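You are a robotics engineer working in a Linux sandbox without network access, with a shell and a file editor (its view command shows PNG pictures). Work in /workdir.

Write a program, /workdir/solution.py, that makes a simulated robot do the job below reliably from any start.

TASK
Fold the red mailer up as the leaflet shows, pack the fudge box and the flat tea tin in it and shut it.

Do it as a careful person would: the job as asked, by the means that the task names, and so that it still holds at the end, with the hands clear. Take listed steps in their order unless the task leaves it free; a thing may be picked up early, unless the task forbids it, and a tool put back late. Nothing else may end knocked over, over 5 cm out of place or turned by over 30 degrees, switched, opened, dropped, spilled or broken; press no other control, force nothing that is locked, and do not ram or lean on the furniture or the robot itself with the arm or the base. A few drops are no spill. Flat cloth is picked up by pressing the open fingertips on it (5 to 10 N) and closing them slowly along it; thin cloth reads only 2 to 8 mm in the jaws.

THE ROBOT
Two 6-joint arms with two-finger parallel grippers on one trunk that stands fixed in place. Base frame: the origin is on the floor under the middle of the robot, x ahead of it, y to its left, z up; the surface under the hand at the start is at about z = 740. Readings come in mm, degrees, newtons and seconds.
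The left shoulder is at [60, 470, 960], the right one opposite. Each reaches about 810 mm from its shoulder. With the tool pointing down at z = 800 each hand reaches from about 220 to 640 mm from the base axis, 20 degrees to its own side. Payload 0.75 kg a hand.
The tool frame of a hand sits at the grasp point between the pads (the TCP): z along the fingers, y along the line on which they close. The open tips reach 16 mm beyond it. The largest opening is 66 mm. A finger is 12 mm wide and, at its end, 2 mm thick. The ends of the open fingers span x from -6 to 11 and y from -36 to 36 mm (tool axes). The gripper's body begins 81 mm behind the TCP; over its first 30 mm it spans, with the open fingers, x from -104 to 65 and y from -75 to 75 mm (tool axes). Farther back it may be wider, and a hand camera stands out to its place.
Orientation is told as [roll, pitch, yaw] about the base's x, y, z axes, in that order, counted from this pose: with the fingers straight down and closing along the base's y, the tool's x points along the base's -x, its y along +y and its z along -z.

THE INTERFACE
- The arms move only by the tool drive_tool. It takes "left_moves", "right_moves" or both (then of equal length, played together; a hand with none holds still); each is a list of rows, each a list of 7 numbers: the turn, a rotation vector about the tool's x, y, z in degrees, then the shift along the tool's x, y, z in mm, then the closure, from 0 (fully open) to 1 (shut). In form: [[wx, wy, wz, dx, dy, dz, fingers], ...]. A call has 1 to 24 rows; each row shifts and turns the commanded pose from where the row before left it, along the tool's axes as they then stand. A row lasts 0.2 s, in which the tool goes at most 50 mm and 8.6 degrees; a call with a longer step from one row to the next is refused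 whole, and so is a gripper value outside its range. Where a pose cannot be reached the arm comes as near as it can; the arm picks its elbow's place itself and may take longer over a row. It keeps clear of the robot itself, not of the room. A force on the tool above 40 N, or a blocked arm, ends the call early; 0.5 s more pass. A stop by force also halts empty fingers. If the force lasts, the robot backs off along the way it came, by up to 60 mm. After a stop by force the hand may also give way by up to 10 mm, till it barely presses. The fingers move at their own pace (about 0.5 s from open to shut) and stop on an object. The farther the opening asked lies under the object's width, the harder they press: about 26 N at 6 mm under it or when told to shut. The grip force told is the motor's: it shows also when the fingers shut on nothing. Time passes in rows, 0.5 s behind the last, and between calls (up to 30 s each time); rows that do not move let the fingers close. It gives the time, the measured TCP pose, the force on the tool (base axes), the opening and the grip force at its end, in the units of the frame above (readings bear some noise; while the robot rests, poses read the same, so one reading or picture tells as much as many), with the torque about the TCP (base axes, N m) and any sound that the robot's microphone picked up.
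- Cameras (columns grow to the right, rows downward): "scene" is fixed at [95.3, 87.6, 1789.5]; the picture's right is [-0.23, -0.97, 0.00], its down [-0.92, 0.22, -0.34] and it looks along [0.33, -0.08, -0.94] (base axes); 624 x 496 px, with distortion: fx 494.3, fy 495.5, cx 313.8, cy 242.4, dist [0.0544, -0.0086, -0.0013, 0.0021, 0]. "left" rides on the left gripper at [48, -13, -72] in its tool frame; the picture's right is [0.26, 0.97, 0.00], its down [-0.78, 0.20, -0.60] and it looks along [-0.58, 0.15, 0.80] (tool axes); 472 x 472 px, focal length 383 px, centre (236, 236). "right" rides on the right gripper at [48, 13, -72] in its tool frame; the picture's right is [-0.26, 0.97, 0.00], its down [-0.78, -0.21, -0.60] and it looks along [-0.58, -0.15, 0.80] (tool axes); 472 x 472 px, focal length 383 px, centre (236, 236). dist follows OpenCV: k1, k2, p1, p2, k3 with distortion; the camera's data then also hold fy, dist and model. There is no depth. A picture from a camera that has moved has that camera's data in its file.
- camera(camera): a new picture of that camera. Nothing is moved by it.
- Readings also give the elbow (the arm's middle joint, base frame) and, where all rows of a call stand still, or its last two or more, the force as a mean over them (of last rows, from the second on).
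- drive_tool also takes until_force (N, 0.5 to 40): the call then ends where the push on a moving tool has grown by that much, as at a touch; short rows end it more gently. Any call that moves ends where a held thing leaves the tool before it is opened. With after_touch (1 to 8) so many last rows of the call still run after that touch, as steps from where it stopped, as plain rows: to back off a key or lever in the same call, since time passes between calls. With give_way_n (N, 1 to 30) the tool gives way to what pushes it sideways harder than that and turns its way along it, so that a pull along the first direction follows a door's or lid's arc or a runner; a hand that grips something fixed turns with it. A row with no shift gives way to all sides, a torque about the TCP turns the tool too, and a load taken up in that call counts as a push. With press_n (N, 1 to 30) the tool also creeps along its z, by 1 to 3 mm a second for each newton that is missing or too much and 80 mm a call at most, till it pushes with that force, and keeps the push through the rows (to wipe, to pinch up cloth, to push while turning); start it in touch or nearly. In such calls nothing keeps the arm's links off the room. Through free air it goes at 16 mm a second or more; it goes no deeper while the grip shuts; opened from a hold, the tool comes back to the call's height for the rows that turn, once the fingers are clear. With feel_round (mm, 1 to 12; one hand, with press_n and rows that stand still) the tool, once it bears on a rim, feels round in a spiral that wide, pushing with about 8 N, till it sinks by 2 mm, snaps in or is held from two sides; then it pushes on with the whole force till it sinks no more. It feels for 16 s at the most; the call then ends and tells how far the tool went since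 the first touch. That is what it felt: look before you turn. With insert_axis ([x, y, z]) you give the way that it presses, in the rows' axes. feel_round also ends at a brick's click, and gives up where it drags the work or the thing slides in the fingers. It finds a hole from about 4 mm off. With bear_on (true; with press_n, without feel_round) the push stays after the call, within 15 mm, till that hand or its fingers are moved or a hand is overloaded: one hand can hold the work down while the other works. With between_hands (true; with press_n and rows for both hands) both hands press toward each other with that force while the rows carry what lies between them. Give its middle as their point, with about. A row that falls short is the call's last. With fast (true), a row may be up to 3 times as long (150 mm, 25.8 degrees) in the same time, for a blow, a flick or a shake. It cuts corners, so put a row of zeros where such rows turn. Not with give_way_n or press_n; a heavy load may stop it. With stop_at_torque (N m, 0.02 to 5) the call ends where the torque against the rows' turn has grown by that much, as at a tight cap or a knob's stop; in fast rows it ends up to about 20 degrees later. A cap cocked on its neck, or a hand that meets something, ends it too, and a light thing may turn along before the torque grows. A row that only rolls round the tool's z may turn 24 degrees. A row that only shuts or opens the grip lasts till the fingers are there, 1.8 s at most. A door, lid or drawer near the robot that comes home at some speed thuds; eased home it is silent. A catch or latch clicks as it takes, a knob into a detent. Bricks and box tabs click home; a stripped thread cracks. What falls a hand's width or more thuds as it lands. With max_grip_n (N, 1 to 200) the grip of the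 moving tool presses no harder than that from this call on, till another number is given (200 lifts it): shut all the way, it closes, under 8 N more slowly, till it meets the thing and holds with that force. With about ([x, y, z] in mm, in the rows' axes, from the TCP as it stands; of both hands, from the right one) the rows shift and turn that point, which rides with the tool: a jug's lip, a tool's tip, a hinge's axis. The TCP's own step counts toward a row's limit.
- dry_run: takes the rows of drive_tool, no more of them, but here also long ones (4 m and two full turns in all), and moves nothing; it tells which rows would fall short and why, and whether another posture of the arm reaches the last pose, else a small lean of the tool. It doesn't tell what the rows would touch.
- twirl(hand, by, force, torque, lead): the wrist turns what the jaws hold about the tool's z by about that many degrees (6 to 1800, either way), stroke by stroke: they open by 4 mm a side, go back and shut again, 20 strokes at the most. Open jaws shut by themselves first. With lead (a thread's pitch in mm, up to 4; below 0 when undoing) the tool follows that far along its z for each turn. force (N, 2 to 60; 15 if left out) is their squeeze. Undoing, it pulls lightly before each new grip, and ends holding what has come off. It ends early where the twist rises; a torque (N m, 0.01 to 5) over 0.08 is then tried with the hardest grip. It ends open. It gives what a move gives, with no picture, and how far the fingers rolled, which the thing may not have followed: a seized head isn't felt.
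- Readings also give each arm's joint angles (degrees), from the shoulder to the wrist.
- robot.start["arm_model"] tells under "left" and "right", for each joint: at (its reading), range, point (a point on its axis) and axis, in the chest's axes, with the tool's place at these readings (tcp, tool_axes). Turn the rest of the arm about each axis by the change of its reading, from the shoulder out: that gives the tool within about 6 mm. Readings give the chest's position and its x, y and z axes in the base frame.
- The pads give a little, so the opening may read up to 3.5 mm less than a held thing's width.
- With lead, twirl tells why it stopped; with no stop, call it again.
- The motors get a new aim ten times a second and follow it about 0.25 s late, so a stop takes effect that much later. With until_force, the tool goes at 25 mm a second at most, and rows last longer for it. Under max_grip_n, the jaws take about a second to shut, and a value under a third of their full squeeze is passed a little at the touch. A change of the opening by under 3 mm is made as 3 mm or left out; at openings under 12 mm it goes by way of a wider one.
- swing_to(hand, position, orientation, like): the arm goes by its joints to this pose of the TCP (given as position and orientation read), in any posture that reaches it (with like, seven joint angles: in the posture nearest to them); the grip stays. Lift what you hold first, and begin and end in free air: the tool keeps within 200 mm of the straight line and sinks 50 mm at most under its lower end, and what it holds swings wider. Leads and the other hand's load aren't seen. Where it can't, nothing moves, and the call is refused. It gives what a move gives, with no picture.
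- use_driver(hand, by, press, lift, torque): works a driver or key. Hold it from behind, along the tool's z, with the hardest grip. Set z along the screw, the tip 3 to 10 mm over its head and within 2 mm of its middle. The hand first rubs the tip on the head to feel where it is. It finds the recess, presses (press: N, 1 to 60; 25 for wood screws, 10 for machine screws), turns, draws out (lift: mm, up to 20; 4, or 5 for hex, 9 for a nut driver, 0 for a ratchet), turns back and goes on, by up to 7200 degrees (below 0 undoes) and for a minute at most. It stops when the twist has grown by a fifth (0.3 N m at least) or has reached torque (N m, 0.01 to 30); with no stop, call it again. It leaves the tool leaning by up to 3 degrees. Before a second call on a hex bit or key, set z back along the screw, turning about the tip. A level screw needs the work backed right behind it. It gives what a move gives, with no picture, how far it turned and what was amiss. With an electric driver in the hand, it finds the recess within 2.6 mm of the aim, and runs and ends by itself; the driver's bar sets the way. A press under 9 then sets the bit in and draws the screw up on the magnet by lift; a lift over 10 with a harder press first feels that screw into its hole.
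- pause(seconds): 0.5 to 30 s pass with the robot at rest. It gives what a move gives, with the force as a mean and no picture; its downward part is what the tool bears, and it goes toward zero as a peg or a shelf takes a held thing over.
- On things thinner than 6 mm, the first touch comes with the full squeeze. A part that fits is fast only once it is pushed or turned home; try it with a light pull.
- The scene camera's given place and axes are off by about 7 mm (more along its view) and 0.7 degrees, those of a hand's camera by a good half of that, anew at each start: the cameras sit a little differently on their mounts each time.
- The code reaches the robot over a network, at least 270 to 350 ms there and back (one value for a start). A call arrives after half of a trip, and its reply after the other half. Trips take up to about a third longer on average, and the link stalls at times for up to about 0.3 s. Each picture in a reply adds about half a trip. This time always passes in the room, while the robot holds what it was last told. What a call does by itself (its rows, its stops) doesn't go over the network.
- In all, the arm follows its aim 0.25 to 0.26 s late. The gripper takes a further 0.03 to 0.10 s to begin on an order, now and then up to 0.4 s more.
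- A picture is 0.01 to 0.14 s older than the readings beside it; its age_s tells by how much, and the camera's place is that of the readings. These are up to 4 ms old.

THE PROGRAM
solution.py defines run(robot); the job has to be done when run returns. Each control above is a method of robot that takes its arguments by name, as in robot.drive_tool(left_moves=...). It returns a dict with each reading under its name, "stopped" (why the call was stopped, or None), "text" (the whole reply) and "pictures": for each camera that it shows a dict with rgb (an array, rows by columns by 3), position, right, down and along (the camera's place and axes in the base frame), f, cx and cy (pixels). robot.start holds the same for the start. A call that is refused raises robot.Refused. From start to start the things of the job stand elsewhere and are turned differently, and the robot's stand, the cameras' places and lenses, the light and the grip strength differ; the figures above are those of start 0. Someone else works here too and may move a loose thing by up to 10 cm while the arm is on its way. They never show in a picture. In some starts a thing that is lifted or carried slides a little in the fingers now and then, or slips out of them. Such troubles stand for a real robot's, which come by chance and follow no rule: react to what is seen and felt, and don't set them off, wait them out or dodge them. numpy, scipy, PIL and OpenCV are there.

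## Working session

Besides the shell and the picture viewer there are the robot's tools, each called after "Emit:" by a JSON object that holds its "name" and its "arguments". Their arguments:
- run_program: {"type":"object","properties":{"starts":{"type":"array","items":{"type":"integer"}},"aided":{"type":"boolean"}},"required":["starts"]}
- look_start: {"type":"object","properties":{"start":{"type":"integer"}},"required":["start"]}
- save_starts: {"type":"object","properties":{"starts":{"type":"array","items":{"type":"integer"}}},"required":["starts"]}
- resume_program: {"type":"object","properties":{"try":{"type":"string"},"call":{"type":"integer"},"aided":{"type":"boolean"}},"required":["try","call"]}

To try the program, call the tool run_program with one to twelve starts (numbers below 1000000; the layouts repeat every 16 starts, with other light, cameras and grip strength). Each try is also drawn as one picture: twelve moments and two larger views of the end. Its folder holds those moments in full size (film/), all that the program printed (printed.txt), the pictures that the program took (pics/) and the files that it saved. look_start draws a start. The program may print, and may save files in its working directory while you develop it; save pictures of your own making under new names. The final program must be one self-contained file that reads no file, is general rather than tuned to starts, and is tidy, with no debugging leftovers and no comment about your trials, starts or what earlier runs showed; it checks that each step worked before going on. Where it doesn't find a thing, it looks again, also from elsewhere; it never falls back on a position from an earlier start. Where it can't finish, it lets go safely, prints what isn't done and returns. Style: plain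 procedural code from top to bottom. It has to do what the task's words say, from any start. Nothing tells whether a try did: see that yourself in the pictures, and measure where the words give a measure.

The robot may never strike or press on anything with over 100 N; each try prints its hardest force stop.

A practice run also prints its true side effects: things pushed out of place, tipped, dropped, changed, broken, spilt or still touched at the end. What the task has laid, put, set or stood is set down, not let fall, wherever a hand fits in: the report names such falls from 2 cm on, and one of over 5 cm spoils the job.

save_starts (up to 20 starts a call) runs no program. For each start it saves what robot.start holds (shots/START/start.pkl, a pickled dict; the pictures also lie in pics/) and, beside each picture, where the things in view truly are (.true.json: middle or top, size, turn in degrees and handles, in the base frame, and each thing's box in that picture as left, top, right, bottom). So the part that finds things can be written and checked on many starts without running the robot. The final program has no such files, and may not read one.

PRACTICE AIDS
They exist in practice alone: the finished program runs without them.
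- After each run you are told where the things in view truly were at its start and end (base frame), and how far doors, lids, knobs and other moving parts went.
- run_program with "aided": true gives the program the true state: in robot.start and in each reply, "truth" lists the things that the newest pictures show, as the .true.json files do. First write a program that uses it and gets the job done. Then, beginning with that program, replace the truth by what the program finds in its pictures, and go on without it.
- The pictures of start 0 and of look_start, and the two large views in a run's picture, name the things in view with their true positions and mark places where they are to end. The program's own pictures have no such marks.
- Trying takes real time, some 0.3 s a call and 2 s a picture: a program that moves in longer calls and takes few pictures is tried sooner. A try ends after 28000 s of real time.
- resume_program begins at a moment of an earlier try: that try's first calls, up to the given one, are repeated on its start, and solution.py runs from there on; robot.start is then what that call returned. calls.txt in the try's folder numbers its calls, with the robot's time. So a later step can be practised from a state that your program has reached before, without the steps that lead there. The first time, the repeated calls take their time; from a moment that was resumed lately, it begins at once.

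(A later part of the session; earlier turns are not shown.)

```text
truly, at the end (base frame, mm): red mailer right wall top middle [379.0, -94.0, 799.0], turned to 93.1 degrees (shut 90.0, open 0.0); red mailer left wall top middle [387.0, 77.0, 799.0], turned to 92.9 degrees (shut 90.0, open 0.0); red mailer right outer wall middle [379.0, -97.0, 771.0], turned to 89.5 degrees (shut 90.0, open 0.0); red mailer right lid wing middle [381.0, -85.0, 776.0], turned to 89.7 degrees (shut 90.0, open 0.0); red mailer left outer wall middle [387.0, 80.0, 771.0], turned to 89.5 degrees (shut 90.0, open 0.0); red mailer right inner wall middle [380.0, -90.0, 771.0], turned to 86.2 degrees (shut 90.0, open 0.0); red mailer left lid wing middle [387.0, 69.0, 776.0], turned to 88.9 degrees (shut 90.0, open 0.0); red mailer left inner wall middle [386.0, 73.0, 771.0], turned to 86.4 degrees (shut 90.0, open 0.0); red mailer lid middle [383.0, -8.0, 797.0], turned to 91.4 degrees (shut 90.0, open 0.0); red mailer back wall middle [434.0, -11.0, 771.0], turned to 91.2 degrees (shut 90.0, open 0.0); red mailer front wall middle [331.0, -6.0, 770.0], turned to 89.3 degrees (shut 90.0, open 0.0); red mailer tuck flap middle [334.0, -6.0, 770.0], turned to 88.1 degrees (shut 90.0, open 0.0); mailer leaflet middle [712.0, 103.0, 873.0], turned -87.0 degrees
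truly, parts that move: red mailer lid turns from 90 (shut) to 0 (open) degrees: -0 at the start, -25.2 to 91.5 on the way, 91.4 at the end; red mailer left lid wing turns from 90 (shut) to 0 (open) degrees: 0 at the start, -0.5 to 160.7 on the way, 88.9 at the end; red mailer back wall turns from 90 (shut) to 0 (open) degrees: -0 at the start, -0 to 145 on the way, 91.2 at the end; red mailer right inner wall turns from 90 (shut) to 0 (open) degrees: -0 at the start, -0.1 to 110.2 on the way, 86.2 at the end; red mailer right wall top turns from 90 (shut) to 0 (open) degrees: -0 at the start, -0 to 95.1 on the way, 93.1 at the end; red mailer left back ear turns from 90 (shut) to 0 (open) degrees: 0 at the start, -23.6 to 162 on the way, 89.4 at the end; red mailer right outer wall turns from 90 (shut) to 0 (open) degrees: -0 at the start, -0.1 to 90.8 on the way, 89.5 at the end; red mailer tuck flap turns from 90 (shut) to 0 (open) degrees: -0 at the start, -0.8 to 125.9 on the way, 88.1 at the end
The mailer is folded, packed and shut.

start 71: the program ran to its end; ended at 1757 s after 632 calls; force stops 1, the hardest at 40 N; side effects: none; picture: runs/078_start71/film.png
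truly, at the start (base frame, mm): red mailer middle [391.0, 13.0, 741.0], turned 27.0 degrees; fudge box middle [254.0, 391.0, 748.0], turned -82.0 degrees; red mailer inside top [389.0, 17.0, 743.0], turned 27.0 degrees; flat tea tin middle [283.0, -297.0, 748.0], turned 84.0 degrees; red mailer right lid wing middle [407.0, 200.0, 741.0], turned to 0.0 degrees (shut 90.0, open 0.0); red mailer right back ear middle [452.0, 132.0, 741.0], turned to 0.0 degrees (shut 90.0, open 0.0); red mailer tuck flap middle [286.0, 223.0, 741.0], turned to -0.0 degrees (shut 90.0, open 0.0); red mailer lid middle [320.0, 156.0, 741.0], turned to -0.0 degrees (shut 90.0, open 0.0); red mailer left front ear middle [330.0, -106.0, 741.0], turned to -0.0 degrees (shut 90.0, open 0.0); red mailer left outer wall middle [286.0, -39.0, 741.0], turned to -0.0 degrees (shut 90.0, open 0.0); red mailer front wall middle [427.0, -59.0, 741.0], turned to 0.0 degrees (shut 90.0, open 0.0); red mailer left wall top middle [257.0, -54.0, 741.0], turned to -0.0 degrees (shut 90.0, open 0.0); red mailer back wall middle [355.0, 85.0, 741.0], turned to -0.0 degrees (shut 90.0, open 0.0); red mailer right wall top middle [525.0, 80.0, 741.0], turned to -0.0 degrees (shut 90.0, open 0.0); red mailer left inner wall middle [229.0, -68.0, 741.0], turned to -0.0 degrees (shut 90.0, open 0.0); red mailer right inner wall middle [553.0, 94.0, 741.0], turned to -0.0 degrees (shut 90.0, open 0.0)
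truly, at the end (base frame, mm): red mailer left wall top middle [377.0, 93.0, 799.0], turned to 93.6 degrees (shut 90.0, open 0.0); red mailer right wall top middle [383.0, -78.0, 799.0], turned to 93.6 degrees (shut 90.0, open 0.0); red mailer left outer wall middle [377.0, 96.0, 771.0], turned to 89.5 degrees (shut 90.0, open 0.0); red mailer left lid wing middle [379.0, 85.0, 776.0], turned to 88.9 degrees (shut 90.0, open 0.0); red mailer left inner wall middle [377.0, 89.0, 771.0], turned to 85.7 degrees (shut 90.0, open 0.0); red mailer right outer wall middle [383.0, -81.0, 771.0], turned to 89.5 degrees (shut 90.0, open 0.0); red mailer right lid wing middle [384.0, -70.0, 776.0], turned to 88.9 degrees (shut 90.0, open 0.0); red mailer right inner wall middle [383.0, -74.0, 771.0], turned to 85.6 degrees (shut 90.0, open 0.0); red mailer lid middle [381.0, 7.0, 797.0], turned to 91.3 degrees (shut 90.0, open 0.0); red mailer front wall middle [328.0, 6.0, 770.0], turned to 89.2 degrees (shut 90.0, open 0.0); red mailer tuck flap middle [331.0, 6.0, 769.0], turned to 88.2 degrees (shut 90.0, open 0.0); red mailer back wall middle [431.0, 9.0, 771.0], turned to 91.2 degrees (shut 90.0, open 0.0)
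truly, parts that move: red mailer right lid wing turns from 90 (shut) to 0 (open) degrees: 0 at the start, -1 to 160.7 on the way, 88.9 at the end; red mailer right back ear turns from 90 (shut) to 0 (open) degrees: 0 at the start, -31 to 162.9 on the way, 89.4 at the end; red mailer tuck flap turns from 90 (shut) to 0 (open) degrees: -0 at the start, -0 to 128.4 on the way, 88.2 at the end; red mailer lid turns from 90 (shut) to 0 (open) degrees: -0 at the start, -25.3 to 91.4 on the way, 91.3 at the end; red mailer left front ear turns from 90 (shut) to 0 (open) degrees: -0 at the start, -25.4 to 165.3 on the way, 89.4 at the end; red mailer left outer wall turns from 90 (shut) to 0 (open) degrees: -0 at the start, -2.2 to 90.5 on the way, 89.5 at the end; red mailer front wall turns from 90 (shut) to 0 (open) degrees: 0 at the start, -0.1 to 145.9 on the way, 89.2 at the end; red mailer left wall top turns from 90 (shut) to 0 (open) degrees: -0 at the start, -4 to 98.4 on the way, 93.6 at the end
The flat mailer has stuck on its way.
The mailer is folded, packed and shut.

start 72: the program ran to its end; ended at 1292 s after 467 calls; force stops 1, the hardest at 42 N; side effects: none; picture: runs/078_start72/film.png
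truly, at the start (base frame, mm): red mailer middle [331.0, 123.0, 741.0], turned -105.0 degrees; fudge box middle [254.0, 383.0, 748.0], turned 62.0 degrees; red mailer inside top [335.0, 122.0, 743.0], turned -105.0 degrees; flat tea tin middle [335.0, -294.0, 748.0], turned 162.0 degrees; red mailer left inner wall middle [377.0, 298.0, 741.0], turned to -0.0 degrees (shut 90.0, open 0.0); red mailer left wall top middle [369.0, 268.0, 741.0], turned to -0.0 degrees (shut 90.0, open 0.0); red mailer left back ear middle [435.0, 207.0, 741.0], turned to 0.0 degrees (shut 90.0, open 0.0); red mailer left outer wall middle [361.0, 236.0, 741.0], turned to -0.0 degrees (shut 90.0, open 0.0); red mailer right inner wall middle [285.0, -53.0, 741.0], turned to -0.0 degrees (shut 90.0, open 0.0); red mailer right wall top middle [293.0, -22.0, 741.0], turned to -0.0 degrees (shut 90.0, open 0.0); red mailer left lid wing middle [510.0, 177.0, 741.0], turned to 0.0 degrees (shut 90.0, open 0.0); red mailer right outer wall middle [301.0, 9.0, 741.0], turned to -0.0 degrees (shut 90.0, open 0.0); red mailer left front ear middle [282.0, 247.0, 741.0], turned to -0.0 degrees (shut 90.0, open 0.0); red mailer right back ear middle [380.0, -1.0, 741.0], turned to 0.0 degrees (shut 90.0, open 0.0); red mailer right front ear middle [227.0, 39.0, 741.0], turned to -0.0 degrees (shut 90.0, open 0.0); red mailer back wall middle [409.0, 102.0, 741.0], turned to -0.0 degrees (shut 90.0, open 0.0)
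truly, at the end (base frame, mm): red mailer middle [385.0, -21.0, 742.0], turned -88.0 degrees; fudge box middle [254.0, 383.0, 748.0], turned 62.0 degrees; red mailer inside top [389.0, -20.0, 743.0], turned -88.0 degrees; flat tea tin middle [334.0, -384.0, 748.0], turned 147.0 degrees; red mailer right lid wing middle [440.0, -117.0, 850.0], turned to 0.2 degrees (shut 90.0, open 0.0); red mailer tuck flap middle [439.0, -19.0, 925.0], turned to -0.0 degrees (shut 90.0, open 0.0); red mailer left lid wing middle [435.0, 79.0, 850.0], turned to 0.1 degrees (shut 90.0, open 0.0); red mailer right wall top middle [387.0, -106.0, 799.0], turned to 95.0 degrees (shut 90.0, open 0.0); red mailer left inner wall middle [382.0, 83.0, 814.0], turned to 22.7 degrees (shut 90.0, open 0.0); red mailer lid middle [438.0, -19.0, 849.0], turned to -0.1 degrees (shut 90.0, open 0.0); red mailer left wall top middle [381.0, 103.0, 790.0], turned to 57.6 degrees (shut 90.0, open 0.0); red mailer right back ear middle [417.0, -105.0, 769.0], turned to 89.4 degrees (shut 90.0, open 0.0); red mailer right outer wall middle [387.0, -109.0, 771.0], turned to 89.5 degrees (shut 90.0, open 0.0); red mailer right inner wall middle [387.0, -102.0, 771.0], turned to 84.8 degrees (shut 90.0, open 0.0); red mailer left outer wall middle [382.0, 86.0, 764.0], turned to 51.0 degrees (shut 90.0, open 0.0); red mailer left back ear middle [412.0, 67.0, 769.0], turned to 86.0 degrees (shut 90.0, open 0.0)
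truly, parts that move: red mailer left inner wall turns from 90 (shut) to 0 (open) degrees: -0 at the start, -0 to 70.1 on the way, 22.7 at the end; red mailer left wall top turns from 90 (shut) to 0 (open) degrees: -0 at the start, -3.8 to 99 on the way, 57.6 at the end; red mailer left back ear turns from 90 (shut) to 0 (open) degrees: 0 at the start, -24 to 162.8 on the way, 86 at the end; red mailer left outer wall turns from 90 (shut) to 0 (open) degrees: -0 at the start, -4.5 to 90.8 on the way, 51 at the end; red mailer right inner wall turns from 90 (shut) to 0 (open) degrees: -0 at the start, -8.1 to 109.9 on the way, 84.8 at the end; red mailer right wall top turns from 90 (shut) to 0 (open) degrees: -0 at the start, -0 to 97.5 on the way, 95 at the end; red mailer left lid wing turns from 90 (shut) to 0 (open) degrees: 0 at the start, 0 to 0.1 on the way, 0.1 at the end; red mailer right outer wall turns from 90 (shut) to 0 (open) degrees: -0 at the start, -0.2 to 90.8 on the way, 89.5 at the end
Not yet done: rolling the left side wall in, since the left inner wall does not go down.
Not yet done: rolling the left side wall in, since a move was stopped (stopped in row 4 (left hand): the force on the tool passed its limit at 42 N (the readings are from after the stop); the commanded pose is now the measured one).
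Not yet done: rolling the left side wall in, since the left inner wall does not go down.
Not yet done: rolling the left side wall in, since the left inner wall does not go down.
Not yet done: rolling the left side wall in, since the left inner wall does not go down.
Giving up: rolling the left side wall in has not worked. Not done: rolling the left side wall in; packing the fudge box; packing the flat tea tin; folding the lid's right flaps; folding the lid's left flaps; shutting the lid.

start 73: the program ran to its end; ended at 1596 s after 553 calls; force stops 0; side effects: none; picture: runs/078_start73/film.png
truly, at the start (base frame, mm): red mailer middle [385.0, -31.0, 741.0], turned -52.0 degrees; fudge box middle [361.0, 351.0, 748.0], turned 135.0 degrees; red mailer inside top [388.0, -28.0, 743.0], turned -52.0 degrees; flat tea tin middle [343.0, -423.0, 748.0], turned -158.0 degrees; red mailer right front ear middle [388.0, -164.0, 741.0], turned to -0.0 degrees (shut 90.0, open 0.0); red mailer right outer wall middle [457.0, -124.0, 741.0], turned to -0.0 degrees (shut 90.0, open 0.0); red mailer right wall top middle [477.0, -149.0, 741.0], turned to -0.0 degrees (shut 90.0, open 0.0); red mailer front wall middle [322.0, -79.0, 741.0], turned to 0.0 degrees (shut 90.0, open 0.0); red mailer right inner wall middle [496.0, -174.0, 741.0], turned to -0.0 degrees (shut 90.0, open 0.0); red mailer right back ear middle [513.0, -68.0, 741.0], turned to 0.0 degrees (shut 90.0, open 0.0); red mailer back wall middle [449.0, 19.0, 741.0], turned to -0.0 degrees (shut 90.0, open 0.0); red mailer left front ear middle [257.0, 6.0, 741.0], turned to -0.0 degrees (shut 90.0, open 0.0); red mailer left wall top middle [294.0, 88.0, 741.0], turned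 to -0.0 degrees (shut 90.0, open 0.0); red mailer left outer wall middle [314.0, 63.0, 741.0], turned to -0.0 degrees (shut 90.0, open 0.0); red mailer left inner wall middle [275.0, 113.0, 741.0], turned to -0.0 degrees (shut 90.0, open 0.0); red mailer right lid wing middle [572.0, -11.0, 741.0], turned to 0.0 degrees (shut 90.0, open 0.0)
truly, at the end (base frame, mm): red mailer left wall top middle [388.0, 85.0, 799.0], turned to 92.9 degrees (shut 90.0, open 0.0); red mailer right wall top middle [389.0, -86.0, 799.0], turned to 92.5 degrees (shut 90.0, open 0.0); red mailer left outer wall middle [388.0, 88.0, 771.0], turned to 89.5 degrees (shut 90.0, open 0.0); red mailer left lid wing middle [389.0, 76.0, 776.0], turned to 89.9 degrees (shut 90.0, open 0.0); red mailer right outer wall middle [389.0, -89.0, 771.0], turned to 89.5 degrees (shut 90.0, open 0.0); red mailer left inner wall middle [388.0, 81.0, 771.0], turned to 86.3 degrees (shut 90.0, open 0.0); red mailer right lid wing middle [390.0, -78.0, 776.0], turned to 89.4 degrees (shut 90.0, open 0.0); red mailer right inner wall middle [389.0, -82.0, 771.0], turned to 86.8 degrees (shut 90.0, open 0.0); red mailer lid middle [389.0, -1.0, 797.0], turned to 91.3 degrees (shut 90.0, open 0.0); red mailer front wall middle [336.0, -1.0, 770.0], turned to 89.2 degrees (shut 90.0, open 0.0); red mailer tuck flap middle [339.0, -1.0, 770.0], turned to 88.2 degrees (shut 90.0, open 0.0); red mailer back wall middle [439.0, 0.0, 771.0], turned to 91.2 degrees (shut 90.0, open 0.0)
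truly, parts that move: red mailer right front ear turns from 90 (shut) to 0 (open) degrees: -0 at the start, -25.7 to 166.2 on the way, 89.4 at the end; red mailer right outer wall turns from 90 (shut) to 0 (open) degrees: -0 at the start, -0.1 to 90.8 on the way, 89.5 at the end; red mailer right wall top turns from 90 (shut) to 0 (open) degrees: -0 at the start, -0.3 to 95.1 on the way, 92.5 at the end; red mailer front wall turns from 90 (shut) to 0 (open) degrees: 0 at the start, 0 to 146 on the way, 89.2 at the end; red mailer right inner wall turns from 90 (shut) to 0 (open) degrees: -0 at the start, -0.1 to 110.3 on the way, 86.8 at the end; red mailer right back ear turns from 90 (shut) to 0 (open) degrees: 0 at the start, -31.6 to 164.2 on the way, 89.4 at the end; red mailer back wall turns from 90 (shut) to 0 (open) degrees: -0 at the start, -0 to 145 on the way, 91.2 at the end; red mailer left front ear turns from 90 (shut) to 0 (open) degrees: -0 at the start, -26.4 to 166.7 on the way, 89.4 at the end
The mailer is folded, packed and shut.

start 74: the program ran to its end; ended at 1514 s after 528 calls; force stops 0; side effects: none; picture: runs/078_start74/film.png
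truly, at the start (base frame, mm): red mailer middle [366.0, -89.0, 741.0], turned -137.0 degrees; fudge box middle [296.0, 330.0, 748.0], turned -81.0 degrees; red mailer inside top [369.0, -92.0, 743.0], turned -137.0 degrees; flat tea tin middle [267.0, -403.0, 748.0], turned 108.0 degrees; red mailer left front ear middle [390.0, 42.0, 741.0], turned to -0.0 degrees (shut 90.0, open 0.0); red mailer front wall middle [311.0, -30.0, 741.0], turned to 0.0 degrees (shut 90.0, open 0.0); red mailer left outer wall middle [452.0, -9.0, 741.0], turned to -0.0 degrees (shut 90.0, open 0.0); red mailer left wall top middle [475.0, 13.0, 741.0], turned to -0.0 degrees (shut 90.0, open 0.0); red mailer right lid wing middle [403.0, -273.0, 741.0], turned to 0.0 degrees (shut 90.0, open 0.0); red mailer left inner wall middle [498.0, 35.0, 741.0], turned to -0.0 degrees (shut 90.0, open 0.0); red mailer right back ear middle [341.0, -220.0, 741.0], turned to 0.0 degrees (shut 90.0, open 0.0); red mailer lid middle [475.0, -205.0, 741.0], turned to -0.0 degrees (shut 90.0, open 0.0); red mailer tuck flap middle [526.0, -260.0, 741.0], turned to -0.0 degrees (shut 90.0, open 0.0); red mailer back wall middle [421.0, -148.0, 741.0], turned to -0.0 degrees (shut 90.0, open 0.0); red mailer left back ear middle [498.0, -73.0, 741.0], turned to 0.0 degrees (shut 90.0, open 0.0); red mailer right front ear middle [233.0, -104.0, 741.0], turned to -0.0 degrees (shut 90.0, open 0.0)
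truly, at the end (base frame, mm): red mailer middle [387.0, -23.0, 742.0], turned -93.0 degrees; fudge box middle [331.0, 383.0, 748.0], turned -69.0 degrees; red mailer inside top [391.0, -23.0, 743.0], turned -93.0 degrees; flat tea tin middle [267.0, -403.0, 748.0], turned 108.0 degrees; red mailer right lid wing middle [435.0, -123.0, 850.0], turned to 0.1 degrees (shut 90.0, open 0.0); red mailer tuck flap middle [442.0, -26.0, 925.0], turned to -0.0 degrees (shut 90.0, open 0.0); red mailer left lid wing middle [446.0, 72.0, 850.0], turned to 0.1 degrees (shut 90.0, open 0.0); red mailer left inner wall middle [393.0, 82.0, 814.0], turned to 24.5 degrees (shut 90.0, open 0.0); red mailer left wall top middle [394.0, 101.0, 790.0], turned to 57.1 degrees (shut 90.0, open 0.0); red mailer right wall top middle [383.0, -108.0, 799.0], turned to 95.0 degrees (shut 90.0, open 0.0); red mailer lid middle [440.0, -26.0, 849.0], turned to -0.2 degrees (shut 90.0, open 0.0); red mailer right back ear middle [412.0, -109.0, 769.0], turned to 89.4 degrees (shut 90.0, open 0.0); red mailer right outer wall middle [382.0, -111.0, 771.0], turned to 89.6 degrees (shut 90.0, open 0.0); red mailer right inner wall middle [383.0, -104.0, 771.0], turned to 85.1 degrees (shut 90.0, open 0.0); red mailer left outer wall middle [393.0, 84.0, 764.0], turned to 50.3 degrees (shut 90.0, open 0.0); red mailer left back ear middle [422.0, 62.0, 769.0], turned to 85.5 degrees (shut 90.0, open 0.0)
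truly, parts that move: red mailer left front ear turns from 90 (shut) to 0 (open) degrees: -0 at the start, -27.6 to 166.9 on the way, 88.8 at the end; red mailer front wall turns from 90 (shut) to 0 (open) degrees: 0 at the start, 0 to 146.4 on the way, 89.7 at the end; red mailer left outer wall turns from 90 (shut) to 0 (open) degrees: -0 at the start, -3.5 to 90.7 on the way, 50.3 at the end; red mailer left wall top turns from 90 (shut) to 0 (open) degrees: -0 at the start, -3.2 to 98.9 on the way, 57.1 at the end; red mailer right lid wing turns from 90 (shut) to 0 (open) degrees: 0 at the start, 0 to 0.2 on the way, 0.1 at the end; red mailer left inner wall turns from 90 (shut) to 0 (open) degrees: -0 at the start, -0 to 91.2 on the way, 24.5 at the end; red mailer right back ear turns from 90 (shut) to 0 (open) degrees: 0 at the start, -32.6 to 160.4 on the way, 89.4 at the end; red mailer lid turns from 90 (shut) to 0 (open) degrees: -0 at the start, -0.3 to 0.3 on the way, -0.2 at the end
Not yet done: rolling the left side wall in, since the left inner wall does not go down.
Not yet done: rolling the left side wall in, since the left inner wall does not go down.
Not yet done: rolling the left side wall in, since the left inner wall does not go down.
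Not yet done: rolling the left side wall in, since the left inner wall does not go down.
Not yet done: rolling the left side wall in, since the left inner wall does not go down.
Giving up: rolling the left side wall in has not worked. Not done: rolling the left side wall in; packing the fudge box; packing the flat tea tin; folding the lid's right flaps; folding the lid's left flaps; shutting the lid.

start 75: the program ran to its end; ended at 1630 s after 584 calls; force stops 0; side effects: none; picture: runs/078_start75/film.png
truly, at the start (base frame, mm): red mailer middle [398.0, 80.0, 741.0], turned -146.0 degrees; fudge box middle [460.0, 338.0, 748.0], turned 59.0 degrees; red mailer inside top [400.0, 76.0, 743.0], turned -146.0 degrees; flat tea tin middle [528.0, -288.0, 748.0], turned -57.0 degrees; red mailer right lid wing middle [406.0, -108.0, 741.0], turned to 0.0 degrees (shut 90.0, open 0.0); red mailer right back ear middle [354.0, -46.0, 741.0], turned to 0.0 degrees (shut 90.0, open 0.0); red mailer lid middle [488.0, -53.0, 741.0], turned to -0.0 degrees (shut 90.0, open 0.0); red mailer tuck flap middle [530.0, -115.0, 741.0], turned to -0.0 degrees (shut 90.0, open 0.0); red mailer back wall middle [443.0, 13.0, 741.0], turned to -0.0 degrees (shut 90.0, open 0.0); red mailer right outer wall middle [301.0, 14.0, 741.0], turned to -0.0 degrees (shut 90.0, open 0.0); red mailer right wall top middle [274.0, -5.0, 741.0], turned to -0.0 degrees (shut 90.0, open 0.0); red mailer right inner wall middle [248.0, -22.0, 741.0], turned to 0.0 degrees (shut 90.0, open 0.0); red mailer left lid wing middle [569.0, 2.0, 741.0], turned to 0.0 degrees (shut 90.0, open 0.0); red mailer front wall middle [353.0, 146.0, 741.0], turned to 0.0 degrees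 (shut 90.0, open 0.0); red mailer left back ear middle [531.0, 74.0, 741.0], turned to 0.0 degrees (shut 90.0, open 0.0); red mailer left front ear middle [443.0, 205.0, 741.0], turned to -0.0 degrees (shut 90.0, open 0.0)
truly, at the end (base frame, mm): red mailer left wall top middle [392.0, 81.0, 799.0], turned to 92.8 degrees (shut 90.0, open 0.0); red mailer right wall top middle [401.0, -89.0, 799.0], turned to 93.8 degrees (shut 90.0, open 0.0); red mailer left outer wall middle [392.0, 84.0, 771.0], turned to 89.5 degrees (shut 90.0, open 0.0); red mailer right outer wall middle [401.0, -93.0, 771.0], turned to 89.5 degrees (shut 90.0, open 0.0); red mailer left lid wing middle [393.0, 73.0, 776.0], turned to 88.9 degrees (shut 90.0, open 0.0); red mailer right lid wing middle [402.0, -81.0, 776.0], turned to 88.9 degrees (shut 90.0, open 0.0); red mailer left inner wall middle [392.0, 77.0, 771.0], turned to 86.5 degrees (shut 90.0, open 0.0); red mailer right inner wall middle [401.0, -85.0, 771.0], turned to 85.5 degrees (shut 90.0, open 0.0); red mailer lid middle [397.0, -4.0, 797.0], turned to 91.3 degrees (shut 90.0, open 0.0); red mailer front wall middle [345.0, -7.0, 770.0], turned to 89.2 degrees (shut 90.0, open 0.0); red mailer tuck flap middle [348.0, -7.0, 770.0], turned to 88.2 degrees (shut 90.0, open 0.0); red mailer back wall middle [447.0, -1.0, 771.0], turned to 91.2 degrees (shut 90.0, open 0.0)
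truly, parts that move: red mailer right lid wing turns from 90 (shut) to 0 (open) degrees: 0 at the start, -0.9 to 162.1 on the way, 88.9 at the end; red mailer right back ear turns from 90 (shut) to 0 (open) degrees: 0 at the start, -32 to 161.1 on the way, 89.4 at the end; red mailer lid turns from 90 (shut) to 0 (open) degrees: -0 at the start, -24.4 to 91.4 on the way, 91.3 at the end; red mailer tuck flap turns from 90 (shut) to 0 (open) degrees: -0 at the start, -0 to 130.5 on the way, 88.2 at the end; red mailer back wall turns from 90 (shut) to 0 (open) degrees: -0 at the start, -0.1 to 145.1 on the way, 91.2 at the end; red mailer right outer wall turns from 90 (shut) to 0 (open) degrees: -0 at the start, -0.2 to 90.8 on the way, 89.5 at the end; red mailer right wall top turns from 90 (shut) to 0 (open) degrees: -0 at the start, -0 to 95.2 on the way, 93.8 at the end; red mailer right inner wall turns from 90 (shut) to 0 (open) degrees: 0 at the start, 0 to 109.5 on the way, 85.5 at the end
The mailer is folded, packed and shut.

start 77: the program ran to its end; ended at 1490 s after 528 calls; force stops 0; side effects: none; picture: runs/078_start77/film.png
truly, at the start (base frame, mm): red mailer middle [330.0, -1.0, 741.0], turned -79.0 degrees; fudge box middle [269.0, 352.0, 748.0], turned 148.0 degrees; red mailer inside top [334.0, 0.0, 743.0], turned -79.0 degrees; flat tea tin middle [351.0, -321.0, 748.0], turned 112.0 degrees; red mailer left back ear middle [387.0, 120.0, 741.0], turned to 0.0 degrees (shut 90.0, open 0.0); red mailer left lid wing middle [468.0, 127.0, 741.0], turned to 0.0 degrees (shut 90.0, open 0.0); red mailer right outer wall middle [353.0, -116.0, 741.0], turned to -0.0 degrees (shut 90.0, open 0.0); red mailer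 left inner wall middle [295.0, 177.0, 741.0], turned to -0.0 degrees (shut 90.0, open 0.0); red mailer left wall top middle [301.0, 146.0, 741.0], turned to -0.0 degrees (shut 90.0, open 0.0); red mailer right wall top middle [360.0, -148.0, 741.0], turned to -0.0 degrees (shut 90.0, open 0.0); red mailer right front ear middle [274.0, -122.0, 741.0], turned to -0.0 degrees (shut 90.0, open 0.0); red mailer left outer wall middle [307.0, 114.0, 741.0], turned to -0.0 degrees (shut 90.0, open 0.0); red mailer right inner wall middle [366.0, -179.0, 741.0], turned to -0.0 degrees (shut 90.0, open 0.0); red mailer right back ear middle [429.0, -91.0, 741.0], turned to 0.0 degrees (shut 90.0, open 0.0); red mailer front wall middle [252.0, -16.0, 741.0], turned to 0.0 degrees (shut 90.0, open 0.0); red mailer back wall middle [410.0, 15.0, 741.0], turned to -0.0 degrees (shut 90.0, open 0.0)
truly, at the end (base frame, mm): red mailer left wall top middle [394.0, 85.0, 799.0], turned to 91.7 degrees (shut 90.0, open 0.0); red mailer right wall top middle [390.0, -85.0, 799.0], turned to 91.5 degrees (shut 90.0, open 0.0); red mailer left outer wall middle [394.0, 89.0, 771.0], turned to 89.5 degrees (shut 90.0, open 0.0); red mailer left lid wing middle [395.0, 77.0, 776.0], turned to 88.9 degrees (shut 90.0, open 0.0); red mailer left inner wall middle [394.0, 81.0, 771.0], turned to 87.6 degrees (shut 90.0, open 0.0); red mailer right outer wall middle [390.0, -88.0, 771.0], turned to 89.5 degrees (shut 90.0, open 0.0); red mailer right lid wing middle [391.0, -77.0, 776.0], turned to 88.9 degrees (shut 90.0, open 0.0); red mailer right inner wall middle [390.0, -81.0, 771.0], turned to 87.8 degrees (shut 90.0, open 0.0); red mailer lid middle [392.0, 0.0, 797.0], turned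 to 91.3 degrees (shut 90.0, open 0.0); red mailer front wall middle [340.0, 1.0, 770.0], turned to 89.2 degrees (shut 90.0, open 0.0); red mailer tuck flap middle [343.0, 1.0, 770.0], turned to 88.2 degrees (shut 90.0, open 0.0); red mailer back wall middle [443.0, -1.0, 771.0], turned to 91.2 degrees (shut 90.0, open 0.0)
truly, parts that move: red mailer left back ear turns from 90 (shut) to 0 (open) degrees: 0 at the start, -23.4 to 161.2 on the way, 89.4 at the end; red mailer left lid wing turns from 90 (shut) to 0 (open) degrees: 0 at the start, -1.2 to 164.2 on the way, 88.9 at the end; red mailer right outer wall turns from 90 (shut) to 0 (open) degrees: -0 at the start, -0.3 to 90.6 on the way, 89.5 at the end; red mailer left inner wall turns from 90 (shut) to 0 (open) degrees: -0 at the start, -0 to 110.6 on the way, 87.6 at the end; red mailer left wall top turns from 90 (shut) to 0 (open) degrees: -0 at the start, -3.8 to 98.2 on the way, 91.7 at the end; red mailer right wall top turns from 90 (shut) to 0 (open) degrees: -0 at the start, -0 to 94.9 on the way, 91.5 at the end; red mailer right front ear turns from 90 (shut) to 0 (open) degrees: -0 at the start, -26 to 167.4 on the way, 89.4 at the end; red mailer left outer wall turns from 90 (shut) to 0 (open) degrees: -0 at the start, -3.7 to 90.5 on the way, 89.5 at the end
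The mailer is folded, packed and shut.
```

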